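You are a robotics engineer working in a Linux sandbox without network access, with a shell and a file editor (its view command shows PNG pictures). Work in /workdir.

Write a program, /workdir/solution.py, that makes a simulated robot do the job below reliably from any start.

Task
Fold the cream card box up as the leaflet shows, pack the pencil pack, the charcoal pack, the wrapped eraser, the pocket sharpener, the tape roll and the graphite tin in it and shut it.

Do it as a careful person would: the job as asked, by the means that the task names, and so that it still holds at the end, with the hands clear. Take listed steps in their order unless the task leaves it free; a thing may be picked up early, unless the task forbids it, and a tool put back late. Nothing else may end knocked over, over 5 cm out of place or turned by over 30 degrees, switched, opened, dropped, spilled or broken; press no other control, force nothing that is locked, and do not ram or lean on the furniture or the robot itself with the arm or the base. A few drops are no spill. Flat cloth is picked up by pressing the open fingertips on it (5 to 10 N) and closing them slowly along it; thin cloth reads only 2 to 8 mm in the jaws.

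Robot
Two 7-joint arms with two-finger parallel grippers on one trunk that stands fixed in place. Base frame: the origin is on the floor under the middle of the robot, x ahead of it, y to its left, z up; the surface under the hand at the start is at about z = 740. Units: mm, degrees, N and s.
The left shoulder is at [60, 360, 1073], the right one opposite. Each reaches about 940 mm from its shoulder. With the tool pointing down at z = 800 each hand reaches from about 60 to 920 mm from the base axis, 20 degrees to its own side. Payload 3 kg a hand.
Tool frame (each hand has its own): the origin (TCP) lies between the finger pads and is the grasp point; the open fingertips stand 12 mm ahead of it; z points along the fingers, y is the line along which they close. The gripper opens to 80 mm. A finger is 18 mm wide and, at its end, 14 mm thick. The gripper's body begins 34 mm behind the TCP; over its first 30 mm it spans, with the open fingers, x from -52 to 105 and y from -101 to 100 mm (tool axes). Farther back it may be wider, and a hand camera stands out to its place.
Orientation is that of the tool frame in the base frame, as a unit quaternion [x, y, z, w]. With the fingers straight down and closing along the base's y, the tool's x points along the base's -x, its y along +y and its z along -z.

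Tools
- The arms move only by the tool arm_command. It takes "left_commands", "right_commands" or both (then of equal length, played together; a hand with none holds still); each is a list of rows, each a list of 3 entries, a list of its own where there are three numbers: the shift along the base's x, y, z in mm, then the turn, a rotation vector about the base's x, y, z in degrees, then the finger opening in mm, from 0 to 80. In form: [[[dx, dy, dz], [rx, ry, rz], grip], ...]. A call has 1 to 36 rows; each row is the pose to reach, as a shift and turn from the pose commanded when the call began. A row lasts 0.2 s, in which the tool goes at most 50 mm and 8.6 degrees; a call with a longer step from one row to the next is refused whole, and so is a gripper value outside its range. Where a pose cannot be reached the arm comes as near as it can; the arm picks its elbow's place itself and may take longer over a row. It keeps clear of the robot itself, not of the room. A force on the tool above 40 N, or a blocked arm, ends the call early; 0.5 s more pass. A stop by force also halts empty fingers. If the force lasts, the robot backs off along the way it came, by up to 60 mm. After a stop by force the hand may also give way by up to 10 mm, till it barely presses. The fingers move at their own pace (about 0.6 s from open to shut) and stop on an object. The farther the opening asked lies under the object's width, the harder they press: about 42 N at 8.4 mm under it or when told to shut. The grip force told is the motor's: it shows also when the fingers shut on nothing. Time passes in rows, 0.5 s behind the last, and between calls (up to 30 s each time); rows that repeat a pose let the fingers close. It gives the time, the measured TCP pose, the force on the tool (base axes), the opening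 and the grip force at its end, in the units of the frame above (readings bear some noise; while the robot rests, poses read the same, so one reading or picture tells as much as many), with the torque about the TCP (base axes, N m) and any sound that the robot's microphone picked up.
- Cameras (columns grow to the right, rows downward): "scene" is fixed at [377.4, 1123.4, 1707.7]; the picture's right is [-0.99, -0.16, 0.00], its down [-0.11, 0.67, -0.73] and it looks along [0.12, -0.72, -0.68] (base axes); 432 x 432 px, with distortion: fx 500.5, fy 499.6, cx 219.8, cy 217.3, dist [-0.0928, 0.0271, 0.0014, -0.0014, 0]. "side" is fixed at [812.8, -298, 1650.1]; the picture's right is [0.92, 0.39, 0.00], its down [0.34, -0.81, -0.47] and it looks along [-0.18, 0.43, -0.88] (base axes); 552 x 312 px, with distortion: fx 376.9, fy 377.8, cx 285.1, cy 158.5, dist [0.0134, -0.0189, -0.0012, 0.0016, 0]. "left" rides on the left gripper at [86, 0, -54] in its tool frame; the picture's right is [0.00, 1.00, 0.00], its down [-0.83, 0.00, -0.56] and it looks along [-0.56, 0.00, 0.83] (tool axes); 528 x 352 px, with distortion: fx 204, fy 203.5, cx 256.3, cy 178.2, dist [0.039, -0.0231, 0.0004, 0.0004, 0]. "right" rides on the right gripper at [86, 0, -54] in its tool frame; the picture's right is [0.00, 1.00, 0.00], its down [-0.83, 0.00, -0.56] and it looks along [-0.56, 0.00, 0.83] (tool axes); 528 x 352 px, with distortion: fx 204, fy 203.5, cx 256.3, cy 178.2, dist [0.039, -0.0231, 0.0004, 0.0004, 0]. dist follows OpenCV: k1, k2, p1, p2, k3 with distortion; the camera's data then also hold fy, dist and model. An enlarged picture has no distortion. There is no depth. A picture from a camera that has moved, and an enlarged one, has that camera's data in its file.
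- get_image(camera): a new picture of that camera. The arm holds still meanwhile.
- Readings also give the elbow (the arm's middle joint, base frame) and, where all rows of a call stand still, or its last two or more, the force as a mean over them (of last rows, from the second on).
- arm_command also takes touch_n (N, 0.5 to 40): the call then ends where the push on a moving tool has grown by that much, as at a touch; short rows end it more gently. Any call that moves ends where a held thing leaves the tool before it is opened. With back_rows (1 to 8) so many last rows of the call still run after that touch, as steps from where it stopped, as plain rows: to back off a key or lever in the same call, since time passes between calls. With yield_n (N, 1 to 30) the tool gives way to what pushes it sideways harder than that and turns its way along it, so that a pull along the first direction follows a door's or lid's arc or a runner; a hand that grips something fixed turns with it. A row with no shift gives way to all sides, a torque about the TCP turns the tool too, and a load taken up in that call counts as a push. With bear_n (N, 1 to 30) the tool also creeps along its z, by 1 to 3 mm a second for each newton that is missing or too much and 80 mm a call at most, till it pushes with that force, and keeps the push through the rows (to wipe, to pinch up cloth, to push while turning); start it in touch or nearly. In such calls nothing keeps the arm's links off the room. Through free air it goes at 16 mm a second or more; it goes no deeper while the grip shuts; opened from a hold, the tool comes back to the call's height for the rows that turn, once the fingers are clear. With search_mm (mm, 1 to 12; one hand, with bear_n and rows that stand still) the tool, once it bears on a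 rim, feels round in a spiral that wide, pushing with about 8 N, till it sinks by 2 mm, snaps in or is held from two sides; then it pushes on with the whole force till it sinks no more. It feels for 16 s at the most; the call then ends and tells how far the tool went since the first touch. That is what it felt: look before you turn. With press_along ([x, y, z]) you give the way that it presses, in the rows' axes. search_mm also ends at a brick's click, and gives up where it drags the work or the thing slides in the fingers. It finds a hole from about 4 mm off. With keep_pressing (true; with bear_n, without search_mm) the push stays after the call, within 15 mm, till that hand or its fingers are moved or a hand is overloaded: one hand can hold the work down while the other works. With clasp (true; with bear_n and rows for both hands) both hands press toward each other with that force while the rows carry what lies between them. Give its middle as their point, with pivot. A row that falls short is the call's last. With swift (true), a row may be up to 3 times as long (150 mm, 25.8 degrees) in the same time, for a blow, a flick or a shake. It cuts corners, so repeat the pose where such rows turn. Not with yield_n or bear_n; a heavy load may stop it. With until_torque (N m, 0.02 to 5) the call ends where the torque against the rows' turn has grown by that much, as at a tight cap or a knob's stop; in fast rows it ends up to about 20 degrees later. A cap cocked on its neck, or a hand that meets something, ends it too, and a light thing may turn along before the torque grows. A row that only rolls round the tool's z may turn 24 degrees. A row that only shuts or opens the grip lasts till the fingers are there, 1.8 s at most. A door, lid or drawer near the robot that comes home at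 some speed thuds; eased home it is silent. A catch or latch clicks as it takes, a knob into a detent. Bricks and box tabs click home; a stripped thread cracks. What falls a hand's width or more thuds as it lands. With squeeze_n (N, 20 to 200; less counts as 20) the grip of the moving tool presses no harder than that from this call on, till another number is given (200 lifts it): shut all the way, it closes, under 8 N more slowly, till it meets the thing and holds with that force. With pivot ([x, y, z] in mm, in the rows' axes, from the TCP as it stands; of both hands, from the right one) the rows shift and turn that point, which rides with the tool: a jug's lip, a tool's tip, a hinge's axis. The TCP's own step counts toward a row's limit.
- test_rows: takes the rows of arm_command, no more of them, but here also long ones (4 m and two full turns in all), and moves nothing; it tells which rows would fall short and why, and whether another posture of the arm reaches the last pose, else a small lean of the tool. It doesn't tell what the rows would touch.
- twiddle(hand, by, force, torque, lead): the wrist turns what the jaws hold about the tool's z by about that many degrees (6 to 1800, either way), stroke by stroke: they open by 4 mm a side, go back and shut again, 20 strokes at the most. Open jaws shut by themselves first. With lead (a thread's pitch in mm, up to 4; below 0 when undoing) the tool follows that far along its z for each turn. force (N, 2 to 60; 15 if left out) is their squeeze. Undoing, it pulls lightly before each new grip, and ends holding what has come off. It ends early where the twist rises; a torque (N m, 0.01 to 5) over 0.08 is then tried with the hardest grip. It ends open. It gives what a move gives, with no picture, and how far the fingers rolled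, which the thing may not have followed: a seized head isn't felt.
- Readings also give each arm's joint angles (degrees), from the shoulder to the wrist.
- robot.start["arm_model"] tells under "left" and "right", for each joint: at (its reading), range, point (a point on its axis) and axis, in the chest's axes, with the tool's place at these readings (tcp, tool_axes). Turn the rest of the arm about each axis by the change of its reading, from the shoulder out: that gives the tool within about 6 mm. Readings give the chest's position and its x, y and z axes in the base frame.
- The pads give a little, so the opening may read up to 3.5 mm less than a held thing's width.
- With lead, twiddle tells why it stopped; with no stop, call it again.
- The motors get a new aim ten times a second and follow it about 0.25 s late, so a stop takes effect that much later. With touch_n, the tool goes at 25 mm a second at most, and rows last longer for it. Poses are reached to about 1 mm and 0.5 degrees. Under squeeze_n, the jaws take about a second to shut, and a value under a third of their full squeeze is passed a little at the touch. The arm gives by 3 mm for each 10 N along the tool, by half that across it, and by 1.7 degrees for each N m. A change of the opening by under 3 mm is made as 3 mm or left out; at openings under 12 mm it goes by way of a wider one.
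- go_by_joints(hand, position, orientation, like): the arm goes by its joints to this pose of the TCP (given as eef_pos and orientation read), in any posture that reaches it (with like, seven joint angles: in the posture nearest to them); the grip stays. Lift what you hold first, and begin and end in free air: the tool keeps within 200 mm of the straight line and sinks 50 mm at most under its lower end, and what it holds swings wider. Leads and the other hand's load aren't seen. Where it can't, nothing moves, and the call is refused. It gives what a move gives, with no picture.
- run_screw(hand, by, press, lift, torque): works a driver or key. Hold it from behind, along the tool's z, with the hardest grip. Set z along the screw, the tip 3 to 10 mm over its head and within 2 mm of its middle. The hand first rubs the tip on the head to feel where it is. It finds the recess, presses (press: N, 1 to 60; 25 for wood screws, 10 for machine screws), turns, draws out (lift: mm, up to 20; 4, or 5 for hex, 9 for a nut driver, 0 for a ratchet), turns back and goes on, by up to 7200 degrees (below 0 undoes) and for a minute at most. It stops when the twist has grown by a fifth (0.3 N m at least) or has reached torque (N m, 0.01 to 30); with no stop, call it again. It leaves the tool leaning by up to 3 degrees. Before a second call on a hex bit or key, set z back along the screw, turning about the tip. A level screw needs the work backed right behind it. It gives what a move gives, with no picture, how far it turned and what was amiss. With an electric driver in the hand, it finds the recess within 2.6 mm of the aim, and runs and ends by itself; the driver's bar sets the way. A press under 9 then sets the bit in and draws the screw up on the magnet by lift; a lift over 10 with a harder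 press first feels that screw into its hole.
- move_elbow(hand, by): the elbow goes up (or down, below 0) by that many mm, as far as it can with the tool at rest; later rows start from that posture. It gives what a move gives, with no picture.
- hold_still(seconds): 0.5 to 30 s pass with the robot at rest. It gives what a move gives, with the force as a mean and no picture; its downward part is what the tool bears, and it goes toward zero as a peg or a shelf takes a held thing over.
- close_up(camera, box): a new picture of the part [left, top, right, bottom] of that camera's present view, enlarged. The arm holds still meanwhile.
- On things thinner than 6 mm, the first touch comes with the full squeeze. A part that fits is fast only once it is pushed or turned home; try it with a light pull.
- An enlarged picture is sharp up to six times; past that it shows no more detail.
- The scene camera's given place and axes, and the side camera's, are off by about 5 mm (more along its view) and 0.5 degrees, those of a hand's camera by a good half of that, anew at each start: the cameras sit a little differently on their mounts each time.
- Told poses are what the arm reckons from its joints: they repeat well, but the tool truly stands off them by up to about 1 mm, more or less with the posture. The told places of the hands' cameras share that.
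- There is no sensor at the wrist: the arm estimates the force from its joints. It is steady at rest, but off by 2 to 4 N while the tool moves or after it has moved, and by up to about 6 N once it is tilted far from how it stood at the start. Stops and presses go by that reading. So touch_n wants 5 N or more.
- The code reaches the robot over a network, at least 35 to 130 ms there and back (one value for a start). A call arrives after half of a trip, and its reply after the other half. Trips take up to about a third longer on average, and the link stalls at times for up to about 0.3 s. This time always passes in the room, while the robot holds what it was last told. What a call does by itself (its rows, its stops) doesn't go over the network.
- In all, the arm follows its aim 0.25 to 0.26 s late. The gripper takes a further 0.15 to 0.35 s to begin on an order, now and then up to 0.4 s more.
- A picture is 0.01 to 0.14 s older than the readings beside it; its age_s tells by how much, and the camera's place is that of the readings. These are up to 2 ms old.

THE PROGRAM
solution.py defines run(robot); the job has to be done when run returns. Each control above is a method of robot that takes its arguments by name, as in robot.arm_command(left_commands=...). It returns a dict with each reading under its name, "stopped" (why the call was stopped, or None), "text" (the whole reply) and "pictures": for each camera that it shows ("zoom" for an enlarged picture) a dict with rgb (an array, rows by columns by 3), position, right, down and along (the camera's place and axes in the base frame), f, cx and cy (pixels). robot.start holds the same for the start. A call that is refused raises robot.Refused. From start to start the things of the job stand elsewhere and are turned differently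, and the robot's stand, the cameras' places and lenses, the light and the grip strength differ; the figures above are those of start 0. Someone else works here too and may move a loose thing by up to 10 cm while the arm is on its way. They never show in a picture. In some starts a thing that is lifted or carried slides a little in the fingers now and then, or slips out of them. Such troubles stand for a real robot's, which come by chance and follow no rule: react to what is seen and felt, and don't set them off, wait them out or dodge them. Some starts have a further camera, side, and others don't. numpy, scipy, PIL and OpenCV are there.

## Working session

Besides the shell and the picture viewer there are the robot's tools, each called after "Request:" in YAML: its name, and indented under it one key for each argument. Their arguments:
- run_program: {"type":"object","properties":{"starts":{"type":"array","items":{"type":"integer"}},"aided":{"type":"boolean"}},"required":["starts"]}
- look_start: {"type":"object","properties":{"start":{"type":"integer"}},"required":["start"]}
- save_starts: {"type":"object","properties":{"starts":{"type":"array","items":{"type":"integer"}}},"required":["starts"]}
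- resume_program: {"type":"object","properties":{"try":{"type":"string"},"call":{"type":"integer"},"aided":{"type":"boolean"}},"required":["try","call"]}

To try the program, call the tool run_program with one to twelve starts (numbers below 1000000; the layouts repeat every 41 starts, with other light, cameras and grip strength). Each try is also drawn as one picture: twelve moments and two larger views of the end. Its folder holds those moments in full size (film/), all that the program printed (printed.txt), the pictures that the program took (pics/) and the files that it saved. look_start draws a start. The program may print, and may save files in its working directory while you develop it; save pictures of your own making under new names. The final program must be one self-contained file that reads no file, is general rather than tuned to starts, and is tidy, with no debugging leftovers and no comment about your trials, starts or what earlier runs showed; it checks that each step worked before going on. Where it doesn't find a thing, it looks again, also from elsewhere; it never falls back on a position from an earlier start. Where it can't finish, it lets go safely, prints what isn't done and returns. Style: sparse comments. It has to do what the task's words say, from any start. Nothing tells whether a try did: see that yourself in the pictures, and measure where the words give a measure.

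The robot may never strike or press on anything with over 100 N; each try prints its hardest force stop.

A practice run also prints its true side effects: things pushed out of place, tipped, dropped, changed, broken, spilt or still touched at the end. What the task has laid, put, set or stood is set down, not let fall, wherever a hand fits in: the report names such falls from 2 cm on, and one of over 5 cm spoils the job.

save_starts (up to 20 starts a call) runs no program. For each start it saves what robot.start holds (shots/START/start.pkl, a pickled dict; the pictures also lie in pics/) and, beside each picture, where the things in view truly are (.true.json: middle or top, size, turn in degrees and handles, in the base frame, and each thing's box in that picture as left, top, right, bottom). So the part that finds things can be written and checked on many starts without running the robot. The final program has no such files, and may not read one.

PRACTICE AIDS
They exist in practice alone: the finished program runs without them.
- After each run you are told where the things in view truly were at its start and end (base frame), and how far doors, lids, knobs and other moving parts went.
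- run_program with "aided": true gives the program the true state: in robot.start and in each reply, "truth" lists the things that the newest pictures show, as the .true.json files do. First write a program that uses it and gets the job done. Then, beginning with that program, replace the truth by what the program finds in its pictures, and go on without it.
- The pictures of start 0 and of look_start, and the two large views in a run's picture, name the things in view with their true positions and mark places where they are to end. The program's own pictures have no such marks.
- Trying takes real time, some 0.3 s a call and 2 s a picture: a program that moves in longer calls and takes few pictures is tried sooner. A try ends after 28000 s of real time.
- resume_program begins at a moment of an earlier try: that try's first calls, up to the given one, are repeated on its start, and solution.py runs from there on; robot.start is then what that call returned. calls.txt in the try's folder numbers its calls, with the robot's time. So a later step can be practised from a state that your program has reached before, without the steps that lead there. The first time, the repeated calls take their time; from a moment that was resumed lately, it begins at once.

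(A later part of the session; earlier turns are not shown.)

```bash
cd /workdir; cat prog/a_geo.py prog/b_see.py
```

```text
"""Fold the card box as its leaflet shows, pack the six goods and shut it.

Box frame: origin on the table under the middle of the base, +y toward the lid,
+x toward the box's right side. A hand pose is (fingertip point, rotation, opening).
"""
import itertools
import re
from functools import partial

import cv2
import numpy as np
from scipy.optimize import minimize
from scipy.spatial.transform import Rotation

HANDS = ('left', 'right')
OTHER = {'left': 'right', 'right': 'left'}
SIDE = {-1: 'left', 1: 'right'}
END = {-1: 'front', 1: 'back'}
TIP = np.array([0.0, 0.0, 12.0])
TABLE = 740
CARD = 2.6
MID = CARD / 2


class Trouble(Exception):
    """A step did not go as planned."""


def vec(*values):
    return np.array(values, float)


def sin(a):
    return np.sin(np.radians(a))


def cos(a):
    return np.cos(np.radians(a))


def wrap(a, period=360):
    return (a + period / 2) % period - period / 2


def norm(v):
    return np.linalg.norm(v, axis=-1)


def turn(rotvec):
    return cv2.Rodrigues(np.radians(np.asarray(rotvec, float)))[0]


def rotvec(matrix):
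    return Rotation.from_matrix(matrix).as_rotvec(degrees=True)


def rx(a):
    return turn((a, 0, 0))


def ry(a):
    return turn((0, a, 0))


def rz(a):
    return turn((0, 0, a))


def tool(yaw, lean=0):
    """Fingers down, camera toward yaw; lean moves the wrist to the camera's side."""
    return rz(yaw) @ ry(lean) @ rx(180)


def shifted(pose, x=0, y=0, z=0):
    return (pose[0] + vec(x, y, z), *pose[1:])


def opened(pose, opening):
    return (pose[0], pose[1], opening)


def between(a, b, u):
    return a[0] + u * (b[0] - a[0]), turn(u * rotvec(b[1] @ a[1].T)) @ a[1], b[2]


def flipped(path):
    return [(p, r @ rz(180), g) for p, r, g in path]


def either_way(path):
    return [path, flipped(path)]


def as_chosen(make_pose, plain, chosen):
    """make_pose with the hand turned half round, if the chosen pose is that against the plain one."""
    if np.allclose(plain[1], chosen[1], atol=.5):
        return make_pose
    return lambda *args: flipped([make_pose(*args)])[0]


def corners(xs, ys, zs):
    return np.array(list(itertools.product(xs, ys, zs)), float)


# ---------------------------------------------------------------- the box

class Panel:
    def __init__(self, parent, pivot, axis, outline):
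        self.parent, self.pivot, self.axis = parent, vec(*pivot, MID), vec(*axis, 0)
        self.outline = np.array(outline, float)
        run = np.roll(self.outline, -1, 0) - self.outline
        self.normals = np.c_[run[:, 1], -run[:, 0]] / norm(run)[:, None]
        self.normals *= np.sign(self.normals[0] @ (self.outline[0] - self.outline.mean(0)))
        self.offsets = (self.normals * self.outline).sum(1)
        self.rim = np.array([(*(p + d * u), *n) for p, d, n in zip(self.outline, run, self.normals)
                             for k in [max(1, round(norm(d) / 5))] for u in (np.arange(k) + .5) / k])

    def holds(self, xy):
        return (xy @ self.normals.T - self.offsets).max(-1) < 0


def make_panels():
    def whole(half):
        return half + [(-x, y) for x, y in half[::-1]]

    panels = {
        'base': Panel(None, (0, 0), (1, 0), whole([(101.5, -76.5), (101.5, 76.5)])),
        'front wall': Panel('base', (0, -76.5), (-1, 0), whole([(102.5, -76.5), (102.5, -123.6)])),
        'wall top': Panel('front wall', (0, -123.6), (-1, 0), whole([(98.5, -123.6), (98.5, -130.3)])),
        'inner wall': Panel('wall top', (0, -130.3), (-1, 0), whole([(98.5, -130.3), (96, -175.2)])),
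        'back wall': Panel('base', (0, 76.5), (1, 0), whole([(102, 76.5), (102, 123.6)])),
        'lid': Panel('back wall', (0, 123.6), (1, 0), whole([(97.5, 123.6), (97.5, 266.8)])),
        'flap': Panel('lid', (0, 266.8), (1, 0), whole([(92, 266.8), (81, 305.5)])),
    }
    for m, name in SIDE.items():
        for part, parent, (x, y), axis, outline in (
                ('side', 'base', (101.5, 0), (0, -m),
                 [(101.5, -73.2), (148.5, -73.2), (148.5, 73.2), (101.5, 73.2)]),
                ('front ear', f'{name} side', (125, -73.2), (-1, 0),
                 [(104.5, -73.2), (146.8, -73.2), (146.8, -112), (137, -132.8), (104.5, -132.8)]),
                ('back ear', f'{name} side', (125, 73.2), (1, 0),
                 [(104.5, 73.2), (146.8, 73.2), (146.8, 107), (137, 128), (104.5, 128)]),
                ('tab', 'inner wall', (56, -175.2), (-1, 0),
                 [(39.5, -175.2), (72.5, -175.2), (72.5, -178), (39.5, -178)]),
                ('wing', 'lid', (96.8, 195), (0, -m),
                 [(96.8, 130), (104, 131.5), (113, 136), (122, 146), (136.2, 172), (136.2, 245), (96.8, 260)])):
            panels[f'{name} {part}'] = Panel(parent, (m * x, y), axis, [(m * u, v) for u, v in outline])
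    return panels


PANELS = make_panels()
NAMES = list(PANELS)
RIM = np.vstack([p.rim for p in PANELS.values()])
RIM_PANEL = np.concatenate([[i] * len(p.rim) for i, p in enumerate(PANELS.values())])


def hinged(folds):
    """Rotation and shift of each panel in the box frame, for fold angles by name."""
    frames = {'base': (np.eye(3), np.zeros(3))}
    for name in NAMES[1:]:
        panel = PANELS[name]
        r, t = frames[panel.parent]
        if folds.get(name):
            fold = turn(panel.axis * folds[name])
            r, t = r @ fold, r @ (panel.pivot - fold @ panel.pivot) + t
        frames[name] = r, t
    return frames


def on_panel(folds, name, point, rotation, opening):
    """A hand pose given in a panel's flat coordinates, carried along by the folds."""
    r, t = hinged(folds)[name]
    return r @ point + t, r @ rotation, opening


class Box:
    def __init__(self, place, folds=()):
        self.place, self.folds = vec(*place), dict(folds)
        self.origin, self.axes = vec(*place[:2], TABLE), rz(place[2])

    def at(self, place):
        return Box(place, self.folds)

    def folded(self, folds):
        return Box(self.place, {**self.folds, **folds})

    def world(self, points):
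        return np.asarray(points, float) @ self.axes.T + self.origin

    def local(self, points):
        return (np.asarray(points, float) - self.origin) @ self.axes

    def tcp(self, pose):
        r = self.axes @ pose[1]
        return self.world(pose[0]) - r @ TIP, r

    def frames(self):
        frames = hinged(self.folds).values()
        return self.axes @ np.array([r for r, _ in frames]), self.world([t for _, t in frames])

    def rim(self):
        """Points along the edges of all panels, in the base frame."""
        r, t = self.frames()
        return np.einsum('nij,nj->ni', r[RIM_PANEL, :, :2], RIM[:, :2]) + t[RIM_PANEL]

    def top(self):
        return max(self.rim()[:, 2].max(), TABLE + 60)


# ---------------------------------------------------------------- seeing

def finger_points(side, opening):
    inner = side * opening / 2
    return np.vstack([corners((-9, 9), (inner, inner + side * 14.3), (0, -19)),
                      corners((-10.5, 10.5), (inner + side, inner + side * 25.5), (-35, -46))])


class View:
    """One picture; trim corrects the camera's told place and axes."""

    def __init__(self, picture, hand=None, trim=np.zeros(6)):
        self.hand = hand
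        self.rgb = cv2.GaussianBlur(np.asarray(picture['rgb'], np.float32), (0, 0), .7) + 5
        self.warmth = np.log(self.rgb[..., 0] / self.rgb[..., 2])
        self.tint = np.log(self.rgb[..., :2] / self.rgb[..., 1:])
        self.told = vec(*picture['position']), np.array([picture[k] for k in ('right', 'down', 'along')])
        self.focal = vec(picture['f'], picture.get('fy', picture['f']))
        self.centre = vec(picture['cx'], picture['cy'])
        self.dist = list(picture.get('dist', [0] * 5))
        self.set_trim(trim)
        self.free = np.zeros(self.warmth.shape, np.uint8)
        self.free[5:-26, 5:-5] = 1

    def hide(self, points):
        """Leave out what lies behind the hull of these points."""
        points = points[(points - self.origin) @ self.axes[2] > 5]
        if len(points):
            hull = cv2.convexHull(np.round(self.project(points)).astype(np.int32))
            cv2.fillConvexPoly(self.free, hull, 0)
            cv2.polylines(self.free, [hull], True, 0, 9)

    def set_trim(self, trim):
        self.origin = self.told[0] + trim[:3] @ self.told[1]
        self.axes = turn(trim[3:]) @ self.told[1]

    def project(self, points):
        q = (points - self.origin) @ self.axes.T
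        depth = np.maximum(q[..., 2], 1)
        x, y = q[..., 0] / depth, q[..., 1] / depth
        k1, k2, p1, p2, k3 = self.dist
        r = np.minimum(x * x + y * y, 2.6)
        lens = np.stack([x * k + 2 * p1 * x * y + p2 * (r + 2 * x * x),
                         y * k + 2 * p2 * x * y + p1 * (r + 2 * y * y)], -1)
        return np.clip(lens * self.focal + self.centre, -3000, 3000)

    def on_level(self, uv, z):
        ray = np.append((uv - self.centre) / self.focal, 1) @ self.axes
        return self.origin + ray * (z - self.origin[2]) / ray[2]

    def sees(self, uv):
        return sample(self.free, uv, cv2.INTER_NEAREST) > 0


def sample(image, uv, method=cv2.INTER_LINEAR):
    grid = uv.astype(np.float32).reshape(-1, uv.shape[-2] if uv.ndim > 2 else 1, 2)
    return cv2.remap(image, grid, None, method).reshape(uv.shape[:-1] + image.shape[2:])


class Edges:
    """Rim points where a pale face of the box borders on the warmer table or on a cut edge."""

    def __init__(self, box, view, anywhere=False):
        r, t = box.frames()
        eye = np.einsum('kji,kj->ki', r, view.origin - t)
        self.panel = RIM_PANEL
        self.flat = np.c_[RIM[:, :2], np.where(eye[RIM_PANEL, 2] > MID, CARD, 0)]
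        points = self.points(box)
        outward = np.einsum('nij,nj->ni', r[RIM_PANEL, :, :2], RIM[:, 2:])
        uv = view.project(points)
        run = view.project(points + np.cross(r[RIM_PANEL, :, 2], outward)) - uv
        normal = run[:, ::-1] * (1, -1) / (norm(run)[:, None] + 1e-9)
        normal *= np.sign(((view.project(points + outward) - uv) * normal).sum(1))[:, None]
        ray = points - view.origin
        pixel = norm(ray) / view.focal[0]
        step = normal @ view.axes[:2] * pixel[:, None]

        def gap_to_card(rays):
            gaps = np.full(len(rays), np.inf)
            for k, panel in enumerate(PANELS.values()):
                d = rays @ r[k]
                s = (MID - eye[k, 2]) / np.where(d[:, 2] == 0, 1e-9, d[:, 2])
                hit = panel.holds(eye[k, :2] + s[:, None] * d[:, :2]) & (s > 0) & (RIM_PANEL != k)
                gaps[hit] = np.minimum(gaps, (s - 1) * norm(rays))[hit]
            return gaps

        behind = gap_to_card(ray + 3 * step)
        cut_shows = -(outward * ray).sum(1) / norm(ray) * CARD > .7 * pixel
        keep = (gap_to_card(ray - step) > -3) & (norm(run) * pixel > .35)
        keep &= np.isinf(behind) | (cut_shows & (behind > 12) & (gap_to_card(ray + .5 * step) > 12))
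        if not anywhere:
            keep &= view.sees(uv)
        self.view, self.panel, self.flat = view, RIM_PANEL[keep], self.flat[keep]
        self.uv, self.normal, self.outward = uv[keep], normal[keep], outward[keep]

    def points(self, box):
        r, t = box.frames()
        return np.einsum('nij,nj->ni', r[self.panel], self.flat) + t[self.panel]

    def search(self, reach):
        """Offset in pixels and strength of the best rise in warmth near each point."""
        if not len(self.uv):
            return np.zeros(0), np.zeros(0)
        s = np.arange(-reach - 1.5, reach + 1.6, .5)
        line = self.uv[:, None] + s[:, None] * self.normal[:, None]
        aside = self.normal[:, None, ::-1] * (1.5, -1.5)
        profile = sum(sample(self.view.warmth, line + k * aside) for k in (-1, 0, 1)) / 3
        seen = self.view.sees(line)
        rise, s = (profile[:, 4:] - profile[:, :-4]) * (seen[:, 4:] & seen[:, :-4]), s[2:-2]
        best = 1 + np.argmax((np.tanh(rise / .25) * (1 - .4 * (s / reach) ** 2))[:, 1:-1], 1)
        a, b, c = (rise[np.arange(len(best)), best + k] for k in (-1, 0, 1))
        peak = (b >= a) & (b >= c)
        return s[best] + .25 * (c - a) / np.maximum(2 * b - a - c, 1e-6) * peak, b * peak


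def support(box, views, names=NAMES, reach=2):
    """How many edge points of these panels the pictures bear out, and how many are in view."""
    found = total = 0
    for view in views:
        edges = Edges(box, view)
        offset, strength = edges.search(reach)
        mine = np.isin(edges.panel, [NAMES.index(n) for n in names])
        found += (np.clip(strength / .04 - .5, 0, 1) * np.clip(2 - 2 * abs(offset) / reach, 0, 1))[mine].sum()
        total += mine.sum()
    return found, total


def refine(box, views, loose=None, trims=None, reaches=(7, 4, 2.5, 2, 2)):
    """Fit the box's place, the loose folds {name: spread} and the camera trims to the edges."""
    loose, trims = loose or {}, trims or {}
    start = np.r_[box.place, [box.folds.get(n, 0) for n in loose], np.zeros(6 * len(trims))]
    spread = np.r_[20, 20, 5, list(loose.values()), [2, 2, 3, .25, .25, .25] * len(trims)]
    first = 3 + len(loose)

    def state(x):
        for i, hand in enumerate(trims):
            trims[hand] = x[first + 6 * i:first + 6 * i + 6]
        for view in views:
            if view.hand in trims:
                view.set_trim(trims[view.hand])
        return box.at(x[:3]).folded(dict(zip(loose, x[3:first])))

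    def across(sets, x):
        now = state(x)
        return np.concatenate([((e.view.project(e.points(now)) - e.uv) * e.normal).sum(1) for e in sets])

    x = np.r_[start[:first], *trims.values()]
    for reach in reaches:
        now = state(x)
        sets = [Edges(now, view) for view in views]
        offset, strength = np.hstack([e.search(reach) for e in sets])
        slope = np.stack([across(sets, x + .05 * d) / .05 for d in np.eye(len(x))], 1)
        change = np.zeros(len(x))
        for scale in (reach, reach / 2, reach / 4):
            weight = np.clip(strength / .08 - .3, 0, 1) / (1 + ((offset - slope @ change) / scale) ** 2) ** 2
            change = np.linalg.solve(slope.T * weight @ slope + np.diag(spread ** -2.),
                                     slope.T * weight @ offset + (start - x) / spread ** 2)
        x = x + change
    return state(x)


def merit(box, views, reach=2):
    found, total = support(box, views, reach=reach)
    return found - .25 * total


def borne_out(box, views, share=.33):
    found, total = support(box, views)
    return found > max(25, share * total)


def fit(box, views, names=()):
    """Refine the box; the named folds may be far from what is supposed."""
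    def settled(guess):
        loose = {name: 8 if name in names else 1.5 for name in NAMES if name in names or guess.folds.get(name)}
        return refine(guess, views, loose)

    best = settled(box)
    for name in names:
        if name == 'back wall':
            tries = [{name: a, 'lid': b - a} for a in range(0, 91, 15) for b in range(a - 3, a + 100, 5)]
        elif name == 'lid' and 'back wall' in names:
            continue
        else:
            tries = [{name: a} for a in range(-60 if 'ear' in name else 0, 121, 6)]
        tries.sort(key=lambda folds: -merit(best.folded(folds), views, 4))
        far = [folds for folds in tries[:3] if max(abs(a - best.folds[n]) for n, a in folds.items()) > 7]
        rivals = [settled(Box(place, {**best.folds, **folds})) for folds in far for place in (best.place, box.place)]
        best = max([best] + rivals, key=lambda b: merit(b, views) + 5 * (b is best))
    return best


def search_box(box, views, reach, turns, loose=None):
    """Look for the box within reach of its supposed place and at these further turns."""
    steps = np.arange(-reach, reach + 1, 12.)
    shifts = corners(steps, steps, [0])
    score = np.zeros((len(turns), len(shifts)))
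    for view in views:
        edges = Edges(box, view, anywhere=True)
        every = len(edges.uv) // 70 + 1
        points, outward = edges.points(box)[::every] - box.origin, edges.outward[::every]
        warmth = cv2.GaussianBlur(view.warmth, (0, 0), 1.5)
        warmth[view.free == 0] = -9
        warmth[warmth == 0] = 1e-6
        for i, a in enumerate(turns):
            pale, warm = (sample(warmth, view.project((points + k * outward) @ rz(a).T + box.origin + shifts[:, None]),
                                 cv2.INTER_NEAREST) for k in (-9, 9))
            seen = (np.minimum(pale, warm) > -5) & (pale * warm != 0)
            score[i] += (np.clip(warm - pale, -.2, .2) * seen).sum(1)
    found = []
    for _ in range(4):
        i, j = np.unravel_index(score.argmax(), score.shape)
        found.append(refine(box.at(box.place + vec(*shifts[j, :2], turns[i])), views, loose, reaches=(10, 7, 4, 2.5, 2, 2)))
        score[np.ix_(abs(wrap(turns - turns[i])) < 10, norm(shifts - shifts[j]) < 30)] = -np.inf
    return max(found, key=lambda b: merit(b, views))
```

```bash
cd /workdir; cat prog/c_find.py prog/d_arm.py
```

```text
# ---------------------------------------------------------------- the goods and the table

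class Good:
    """A thing to pack. colour rates red/green, green/blue and brightness (logs, against the wood's): over 1 fits."""

    def __init__(self, name, size, spot, grip, colour):
        self.name, self.size, self.spot, self.grip, self.colour = name, vec(*size), vec(*spot), grip, colour
        self.round, self.width = size[0] == size[1], size[0] if grip else size[1]
        if self.round:
            outline = [(cos(a), sin(a)) for a in range(0, 360, 20)]
        else:
            outline = [(1, 1), (-1, 1), (-1, -1), (1, -1)]
        self.shape = np.array([(x / 2, y / 2, z) for x, y in outline for z in (0, 1)]) * self.size

    def points(self, place):
        """Its corners at a place (x, y, z of its underside, turn)."""
        return self.shape @ rz(place[3]).T + place[:3]

    def apart(self, place, points):
        """How far points lie outside its outline, seen from above."""
        local = ((points[..., :3] - place[:3]) @ rz(place[3]))[..., :2]
        return norm(local) - self.size[0] / 2 if self.round else (abs(local) - self.size[:2] / 2).max(-1)


GOODS = [
    Good('pencil pack', (135, 28, 17), (0, 41, 0), 0,
         lambda r, g, v: -g / .45 * (r < -.05) * (v < -.2)),
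    Good('charcoal pack', (100, 26, 17), (0, 41, 17), 0,
         lambda r, g, v: -v / .38 * (abs(g + .32) < .19) * (abs(r + .15) < .2)),
    Good('wrapped eraser', (46, 24, 16), (-38, -39.5, 0), 90,
         lambda r, g, v: (g + r / 2) / .3 * (abs(r - .37) < .27) * (v > -.8)),
    Good('pocket sharpener', (40, 28, 20), (38, -37.5, 0), 90,
         lambda r, g, v: (r - g / 2) / .4),
    Good('tape roll', (44, 44, 18), (-38, 0, 0), 90,
         lambda r, g, v: (g - 2 * r) / .2 * (r > -.3) * (g > .05)),
    Good('graphite tin', (40, 40, 19), (38, 2, 0), 90,
         lambda r, g, v: -r / .32 * (g > -.2)),
]


def wood_tint(view):
    low, high = np.percentile(view.warmth[view.free > 0], (60, 85))
    return np.median(view.tint[(view.warmth > low) & (view.warmth < high)], 0)


def outline_match(view, good, place, hull):
    model = cv2.convexHull(view.project(good.points(place)).astype(np.float32))
    shared = cv2.intersectConvexConvex(model, hull)[0]
    return shared / (cv2.contourArea(model) + cv2.contourArea(hull) - shared)


def blobs(good, view, wood):
    """Convex outlines of the patches that have the thing's colour."""
    value = np.log(view.rgb.sum(-1))
    colours = np.dstack([view.tint - wood, value - np.median(value)])
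    strength = good.colour(*np.moveaxis(colours, -1, 0)) * view.free
    for level in (1, 1.35, 1.8, 2.5, 3.5):
        mask = cv2.morphologyEx((strength > level).astype(np.uint8), cv2.MORPH_CLOSE, np.ones((3, 3), np.uint8))
        for blob in cv2.findContours(mask, cv2.RETR_EXTERNAL, cv2.CHAIN_APPROX_SIMPLE)[0]:
            if cv2.contourArea(blob) > 50:
                inside = cv2.fillConvexPoly(mask * 0, cv2.convexHull(blob), 1) > 0
                if good.colour(*np.median(colours[inside], 0)) > 1:
                    yield cv2.convexHull(np.float32(blob + corners((-.5, .5), (-.5, .5), [0])[:, :2]).reshape(-1, 2))


def find_good(good, view, wood, floor):
    """The places at which this picture shows the thing, as (match, place), best first."""
    found = []
    for hull in blobs(good, view, wood):
        middle = view.on_level(vec(*cv2.minAreaRect(hull)[0]), TABLE + 12)
        pixel = (middle - view.origin) @ view.axes[2] / view.focal[0]
        if not (0 < pixel < 3.5 and .3 < cv2.contourArea(hull) * pixel ** 2 / good.size[:2].prod() < 5):
            continue
        z = floor(middle)

        def miss(x):
            return -outline_match(view, good, vec(x[0], x[1], z, x[2]), hull)

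        x = min((vec(*middle[:2], a) for a in range(0, 180, 15)), key=miss)
        best = minimize(miss, x, method='Nelder-Mead',
                        options={'initial_simplex': x + 4 * np.eye(4, 3), 'xatol': .2, 'fatol': .002})
        place = vec(*best.x[:2], z, best.x[2])
        whole = view.sees(view.project(good.points(place))).all()
        found.append((-best.fun - .25 * (not whole), place))
    return sorted(found, key=lambda f: -f[0])


class Surround:
    """Where the tray, the table's near edge and tall things such as the leaflet and the wall are."""
    CELL, BORDER = 5., vec(46, 29)
    XS, YS = np.arange(150, 1200, CELL), np.arange(-800, 900, CELL)

    def __init__(self, views, scene, woods, box, places):
        self.tray = Box((0, 0, places[0][3]))
        goods = self.tray.local(np.vstack([good.points(place) for good, place in zip(GOODS, places)]))
        low, high = goods.min(0), goods.max(0)
        self.tray = self.tray.at((*self.tray.world((low + high) / 2)[:2], places[0][3]))
        self.half = (high - low)[:2] / 2 + self.BORDER

        grid = corners(self.XS, self.YS, [TABLE]).reshape(len(self.XS), -1, 3)
        own = np.zeros(grid.shape[:2], np.uint8)
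        cv2.fillConvexPoly(own, cv2.convexHull(self.cells(box.rim()).astype(np.int32)), 1)
        bare = (cv2.dilate(own, np.ones((5, 5), np.uint8)) == 0) & (self.off_tray(grid) > 10)

        uv = scene.project(grid)
        yellow, seen = sample(scene.tint[..., 1], uv), scene.sees(uv) & bare & (abs(self.YS - 100) < 500)
        wood = np.median(yellow[seen & (norm(grid - box.origin - (50, 0, 0)) < 230)])
        table = np.clip(1 + (yellow - wood) / .2, 0, 1)
        rise = ((table[3:] - table[:-3]) * (seen[3:] & seen[:-3])).sum(1) / (seen[3:].sum(1) + 30)
        self.edge = self.XS[np.argmax(rise * (self.XS[:-3] > 185) * (self.XS[:-3] < box.place[0] - 70))] + 12
        self.wall = min(-530, self.tray.world(corners(*np.outer(self.half, (-1, 1)), [0]))[:, 1].min() - 100)

        warmth = np.full(own.shape, -np.inf)
        for view in views:
            uv = view.project(grid)
            warmth = np.maximum(warmth, np.where(view.sees(uv) & bare,
                                                 sample(view.warmth, uv) - woods[view.hand].sum(), -np.inf))
        tall = np.isfinite(warmth) & (warmth < -.36) & (grid[..., 0] > self.edge + 40)
        tall = cv2.morphologyEx(tall.astype(np.uint8), cv2.MORPH_OPEN, np.ones((5, 5), np.uint8))
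        self.room = np.minimum(cv2.distanceTransform(1 - tall, cv2.DIST_L2, 5), 100) * self.CELL

    def cells(self, points):
        return (points[..., 1::-1] - (self.YS[0], self.XS[0])) / self.CELL

    def off_tray(self, points, inset=0):
        beyond = abs(self.tray.local(points)[..., :2]) - self.half + inset
        return norm(np.maximum(beyond, 0)) + np.minimum(beyond.max(-1), 0)

    def off_tall(self, points):
        """The leaflet leans away from the robot, so high points have more room."""
        below = points - np.outer(points[:, 2] - TABLE, (.3, 0, 0))
        return sample(self.room, np.clip(self.cells(below), 0, (len(self.YS) - 1, len(self.XS) - 1))) - self.CELL

    def clearance(self, points):
        height = points[:, 2] - TABLE
        return min(self.off_tall(points).min(), np.maximum(self.off_tray(points), height - 12).min(),
                   np.maximum(self.off_tray(points, self.BORDER), height - 26).min())


# ---------------------------------------------------------------- the arms

BALL = np.vstack([corners(*[(-.62, .62)] * 3), 1.07 * np.eye(3), -1.07 * np.eye(3)])


class Arm:
    """Kinematics of one arm, to choose postures in which a path can be run."""

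    def __init__(self, start, hand):
        model, chest = start['arm_model'][hand], np.array(start['chest axes'])
        self.outward = 1 if hand == 'left' else -1
        self.points = np.array(model['point'] + [model['tcp']]) @ chest + start['chest position']
        self.axes = np.array(model['axis']) @ chest
        self.axes /= norm(self.axes)[:, None]
        self.cross = np.array([np.cross(np.eye(3), a) for a in self.axes])
        self.tool = (np.array(model['tool_axes']) @ chest).T
        self.zero = vec(*model['at'])
        self.low, self.high = np.array(model['range'], float).T
        self.low[[3, 5]] = 30, 0

    def forward(self, q):
        t = np.radians(q - self.zero)[:, None, None]
        steps = np.eye(3) + np.sin(t) * self.cross + (1 - np.cos(t)) * (self.cross @ self.cross)
        r, points, axes = np.eye(3), [self.points[0]], []
        for i in range(7):
            axes.append(r @ self.axes[i])
            r = r @ steps[i]
            points.append(points[-1] + r @ (self.points[i + 1] - self.points[i]))
        return np.array(points), np.array(axes), r @ self.tool

    def follow(self, q, position, rotation, free=1):
        """The joints after going to a pose with the least motion, as rows do; None if out of reach."""
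        for _ in range(50):
            points, axes, r = self.forward(q)
            error = np.r_[position - points[7], 300 * cv2.Rodrigues(rotation @ r.T)[0].ravel()]
            if norm(error) < 3:
                return q
            jacobian = np.c_[np.cross(axes, points[7] - points[:7]), 300 * axes].T * free
            q = q + np.degrees(jacobian.T @ np.linalg.solve(jacobian @ jacobian.T + 100 * np.eye(6),
                                                            error * min(1, 80 / norm(error))))
        return None

    def posture(self, position, rotation, swivel):
        x, y = (position - self.points[0])[:2]
        q = vec(-np.degrees(np.arctan2(self.outward * y, x)) - .7 * swivel, 30, swivel, 110, 0, 45, 0)
        _, axes, r = self.forward(q)
        twist = r.T @ rotation
        q[6] = np.degrees(np.arctan2(twist[1, 0] - twist[0, 1], twist[0, 0] + twist[1, 1])) * np.sign(axes[6] @ r[:, 2])
        q = self.follow(q, position, rotation, vec(1, 1, 0, 1, 1, 1, 1))
        if q is not None:
            middle = (self.low[6] + self.high[6]) / 2
            q[6] = middle + wrap(q[6] - middle)
        return q

    def room(self, q):
        return np.minimum(q - self.low, self.high - q).min()

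    def balls(self, q, gripper=False):
        """Spheres (x, y, z, radius) round the forearm and the wrist."""
        points, axes, r = self.forward(q)
        wrist, flange, z, side = points[5], points[6], r[:, 2], -self.outward * axes[5]
        ahead = axes[4] * np.sign(axes[4] @ (points[4] - points[3]))
        rods = [(wrist - 10 * side, wrist + 80 * side, 50), (wrist + 85 * side, wrist + 60 * side - 190 * ahead, 38),
                (wrist - 200 * ahead, wrist - 390 * ahead, 62), (flange - 150 * z, flange - 20 * z, 72),
                (wrist, flange - 107 * z, 48)]
        if gripper:
            tcp, x, y = points[7], r[:, 0], r[:, 1]
            rods += [(tcp - d * z - 82 * y, tcp - d * z + 82 * y, 24) for d in (58, 90)]
            rods += [(tcp - 60 * z + 90 * x, tcp - 65 * z - 35 * x, 24), (tcp - 5 * z - 40 * y, tcp - 5 * z + 40 * y, 18)]
        u = np.linspace(0, 1, 6)[:, None]
        return np.vstack([np.c_[a + (b - a) * u, np.full(6, radius)] for a, b, radius in rods])


def gap(a, b):
    return (norm(a[:, None, :3] - b[None, :, :3]) - a[:, None, 3] - b[None, :, 3]).min()


def hand_points(box, pose):
    """Outermost points of the fingers, the gripper's body and its camera, in the base frame."""
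    points = np.vstack([finger_points(-1, pose[2]), finger_points(1, pose[2]),
                        corners((-21, 21), (-102, 0, 102), (-52, -122)), corners((-52,), (-17, 17), (-57,)),
                        corners((87,), (-17, 17), (-46,)), corners((107,), (-17, 17), (-69,))])
    return box.world(points @ pose[1].T + pose[0])


def above(box, pose):
    """The pose raised till the whole hand is well over the box."""
    return shifted(pose, z=max(0, box.top() + 70 - hand_points(box, pose)[:, 2].min()))


class Way:
    """One hand's path with a posture for it; room is the least margin of joints (degrees) and links."""

    def __init__(self, arm, box, path, swivel, wall):
        self.path, self.room, self.balls = path, -99, []
        self.start = done = above(box, path[0])
        self.joints = q = arm.posture(*box.tcp(self.start), swivel)
        room = 99
        for i, pose in enumerate([self.start] + path):
            if i in (0, len(path)) or norm(pose[0] - done[0]) / 20 + norm(pose[1] - done[1]).max() * 4 > 1:
                q = None if q is None else arm.follow(q, *box.tcp(pose))
                if q is None:
                    return
                room, balls, done = min(room, arm.room(q)), arm.balls(q), pose
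            self.balls.append(balls)
        balls = np.vstack(self.balls)
        _, side, height = (balls[:, :3] - balls[:, 3:]).min(0)
        self.room = min(room, (height - TABLE) / 2, (side - wall) / 3)
        self.merit = min(self.room, 14) - .03 * abs(swivel - 15)


def plan(arms, box, surround, choices, fixed=None):
    """Choose one of each hand's paths and a posture for it. Returns (margin, {hand: Way})."""
    ways = {hand: [] for hand in choices}
    for hand, paths in choices.items():
        for index, path in enumerate(paths):
            clear = surround.clearance(np.vstack([hand_points(box, pose) for pose in path]))
            for swivel in (0, 15, 30, 45, 60) if clear > 0 else ():
                way = Way(arms[hand], box, path, swivel, surround.wall)
                if way.room > 0:
                    way.room = min(way.room, clear)
                    way.merit += min(clear, 16) - 4 * index / len(paths)
                    ways[hand].append(way)
    best = -np.inf, -99, {}
    for pair in itertools.product(*ways.values()):
        margin, merit = min(w.room for w in pair), sum(w.merit for w in pair)
        a, b = pair[0].balls, [fixed] if fixed is not None else pair[-1].balls
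        if a is not b:
            moments = {(id(p), id(q)): (p, q) for i in range(max(len(a), len(b)))
                       for p, q in [(a[min(i, len(a) - 1)], b[min(i, len(b) - 1)])]}
            apart = min(gap(p, q) for p, q in moments.values())
            margin, merit = min(margin, (apart - 4) / 2), merit + min(apart, 32) / 3
        merit += 3 * min(margin, 6)
        if merit > best[0]:
            best = merit, margin, dict(zip(ways, pair))
    return best[1:]


class Rig:
    """The robot, commanded by hand poses in the frame of the box."""

    def __init__(self, robot):
        self.robot, self.last = robot, robot.start
        self.arms = {hand: Arm(robot.start, hand) for hand in HANDS}
        self.trims = {hand: np.zeros(6) for hand in HANDS}
        self.box = Box((0, 0, 0))
        self.aim = {hand: (*self.tcp(hand), 80) for hand in HANDS}

    def tcp(self, hand):
        return vec(*self.last[hand + '_eef_pos']), Rotation.from_quat(self.last[hand + '_orientation']).as_matrix()

    def joints(self, hand):
        return vec(*self.last[hand + '_joint angles'])

    def width(self, hand):
        return self.last[hand + '_grip_width']

    def force(self, hand):
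        return vec(*(self.last.get(hand + '_mean force') or self.last[hand + '_wrist_force'])) @ self.box.axes

    def tip(self, hand):
        """Where the fingertips are."""
        position, r = self.tcp(hand)
        return self.box.local(position + r @ TIP)

    def pose(self, hand):
        """The pose that the hand has been told."""
        position, r, opening = self.aim[hand]
        return self.box.local(position + r @ TIP), self.box.axes.T @ r, opening

    def resync(self, hands=HANDS):
        for hand in hands:
            self.aim[hand] = (*self.tcp(hand), self.aim[hand][2])

    def rows(self, paths, speed, spin):
        now, rows = {hand: self.pose(hand) for hand in paths}, {hand: [] for hand in paths}
        for i in range(max(map(len, paths.values()))):
            goal = {hand: path[min(i, len(path) - 1)] for hand, path in paths.items()}
            need = max(max(norm(goal[hand][0] - p) / speed, norm(rotvec(goal[hand][1] @ r.T)) / spin)
                       for hand, (p, r, _) in now.items())
            count = max(1, int(np.ceil(need - 1e-6)))
            for hand in paths:
                rows[hand] += [between(now[hand], goal[hand], (k + 1) / count) for k in range(count)]
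            now = goal
        return rows

    def move(self, paths, speed=35, spin=8, wait=0, may_stop=False, **options):
        """Run {hand: pose or list of poses} at speed mm and spin degrees a row; False if stopped."""
        rows = self.rows({h: p if isinstance(p, list) else [p] for h, p in paths.items()}, speed, spin)
        rows = {hand: path + path[-1:] * wait for hand, path in rows.items()}
        for i in range(0, len(next(iter(rows.values()))), 36):
            commands = {}
            for hand, path in rows.items():
                p0, r0, _ = self.aim[hand]
                aims = [(*self.box.tcp(pose), pose[2]) for pose in path[i:i + 36]]
                commands[hand + '_commands'] = [[(p - p0).tolist(), rotvec(r @ r0.T).tolist(), float(g)] for p, r, g in aims]
                self.aim[hand] = aims[-1]
            self.command(self.robot.arm_command, **commands, **options)
            stop = self.last['stopped']
            if stop:
                held = {hand: self.pose(hand) for hand in HANDS}
                self.resync()
                if may_stop or 'touch_n' in options:
                    return False
                if 'left the tool' not in stop:
                    raise Trouble(f'a move was stopped ({stop})')
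                # Card that springs about in the fingers ends a call, too.
                done = i + int(re.search(r'row (\d+)|$', stop)[1] or 1)
                rest = {hand: path[done:] or path[-1:] for hand, path in rows.items()}
                return self.move({**held, **rest}, speed, spin, may_stop=done >= len(rows[hand]), **options)
            if 'out of reach' in self.last['text']:
                self.resync(rows)
                raise Trouble('a pose was out of reach')
        return True

    def command(self, tool_call, **arguments):
        try:
            self.last = tool_call(**arguments)
        except self.robot.Refused as refusal:
            self.resync()
            raise Trouble(f'a move was refused ({refusal})')

    def grip(self, openings, wait=3, **options):
        self.move({hand: opened(self.pose(hand), g) for hand, g in openings.items()}, wait=wait, **options)

    def swing(self, hand, pose, like):
        """Go through free air by the joints."""
        position, r = self.box.tcp(pose)
        self.command(self.robot.go_by_joints, hand=hand, position=position.tolist(), like=like.tolist(),
                     orientation=Rotation.from_matrix(r).as_quat().tolist())
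        self.resync(HANDS if self.last['stopped'] else [hand])
        if self.last['stopped']:
            raise Trouble(f"a move was stopped ({self.last['stopped']})")

    def view(self, hand):
        view = View(self.robot.get_image(camera=hand)['pictures'][hand], hand, self.trims[hand])
        for gripper, side in itertools.product(HANDS, SIDE):
            position, r = self.tcp(gripper)
            view.hide((finger_points(side, self.width(gripper)) + TIP) @ r.T + position)
        for ball in self.arms[OTHER[hand]].balls(self.joints(OTHER[hand]), gripper=True):
            view.hide(ball[:3] + ball[3] * BALL)
        return view
```

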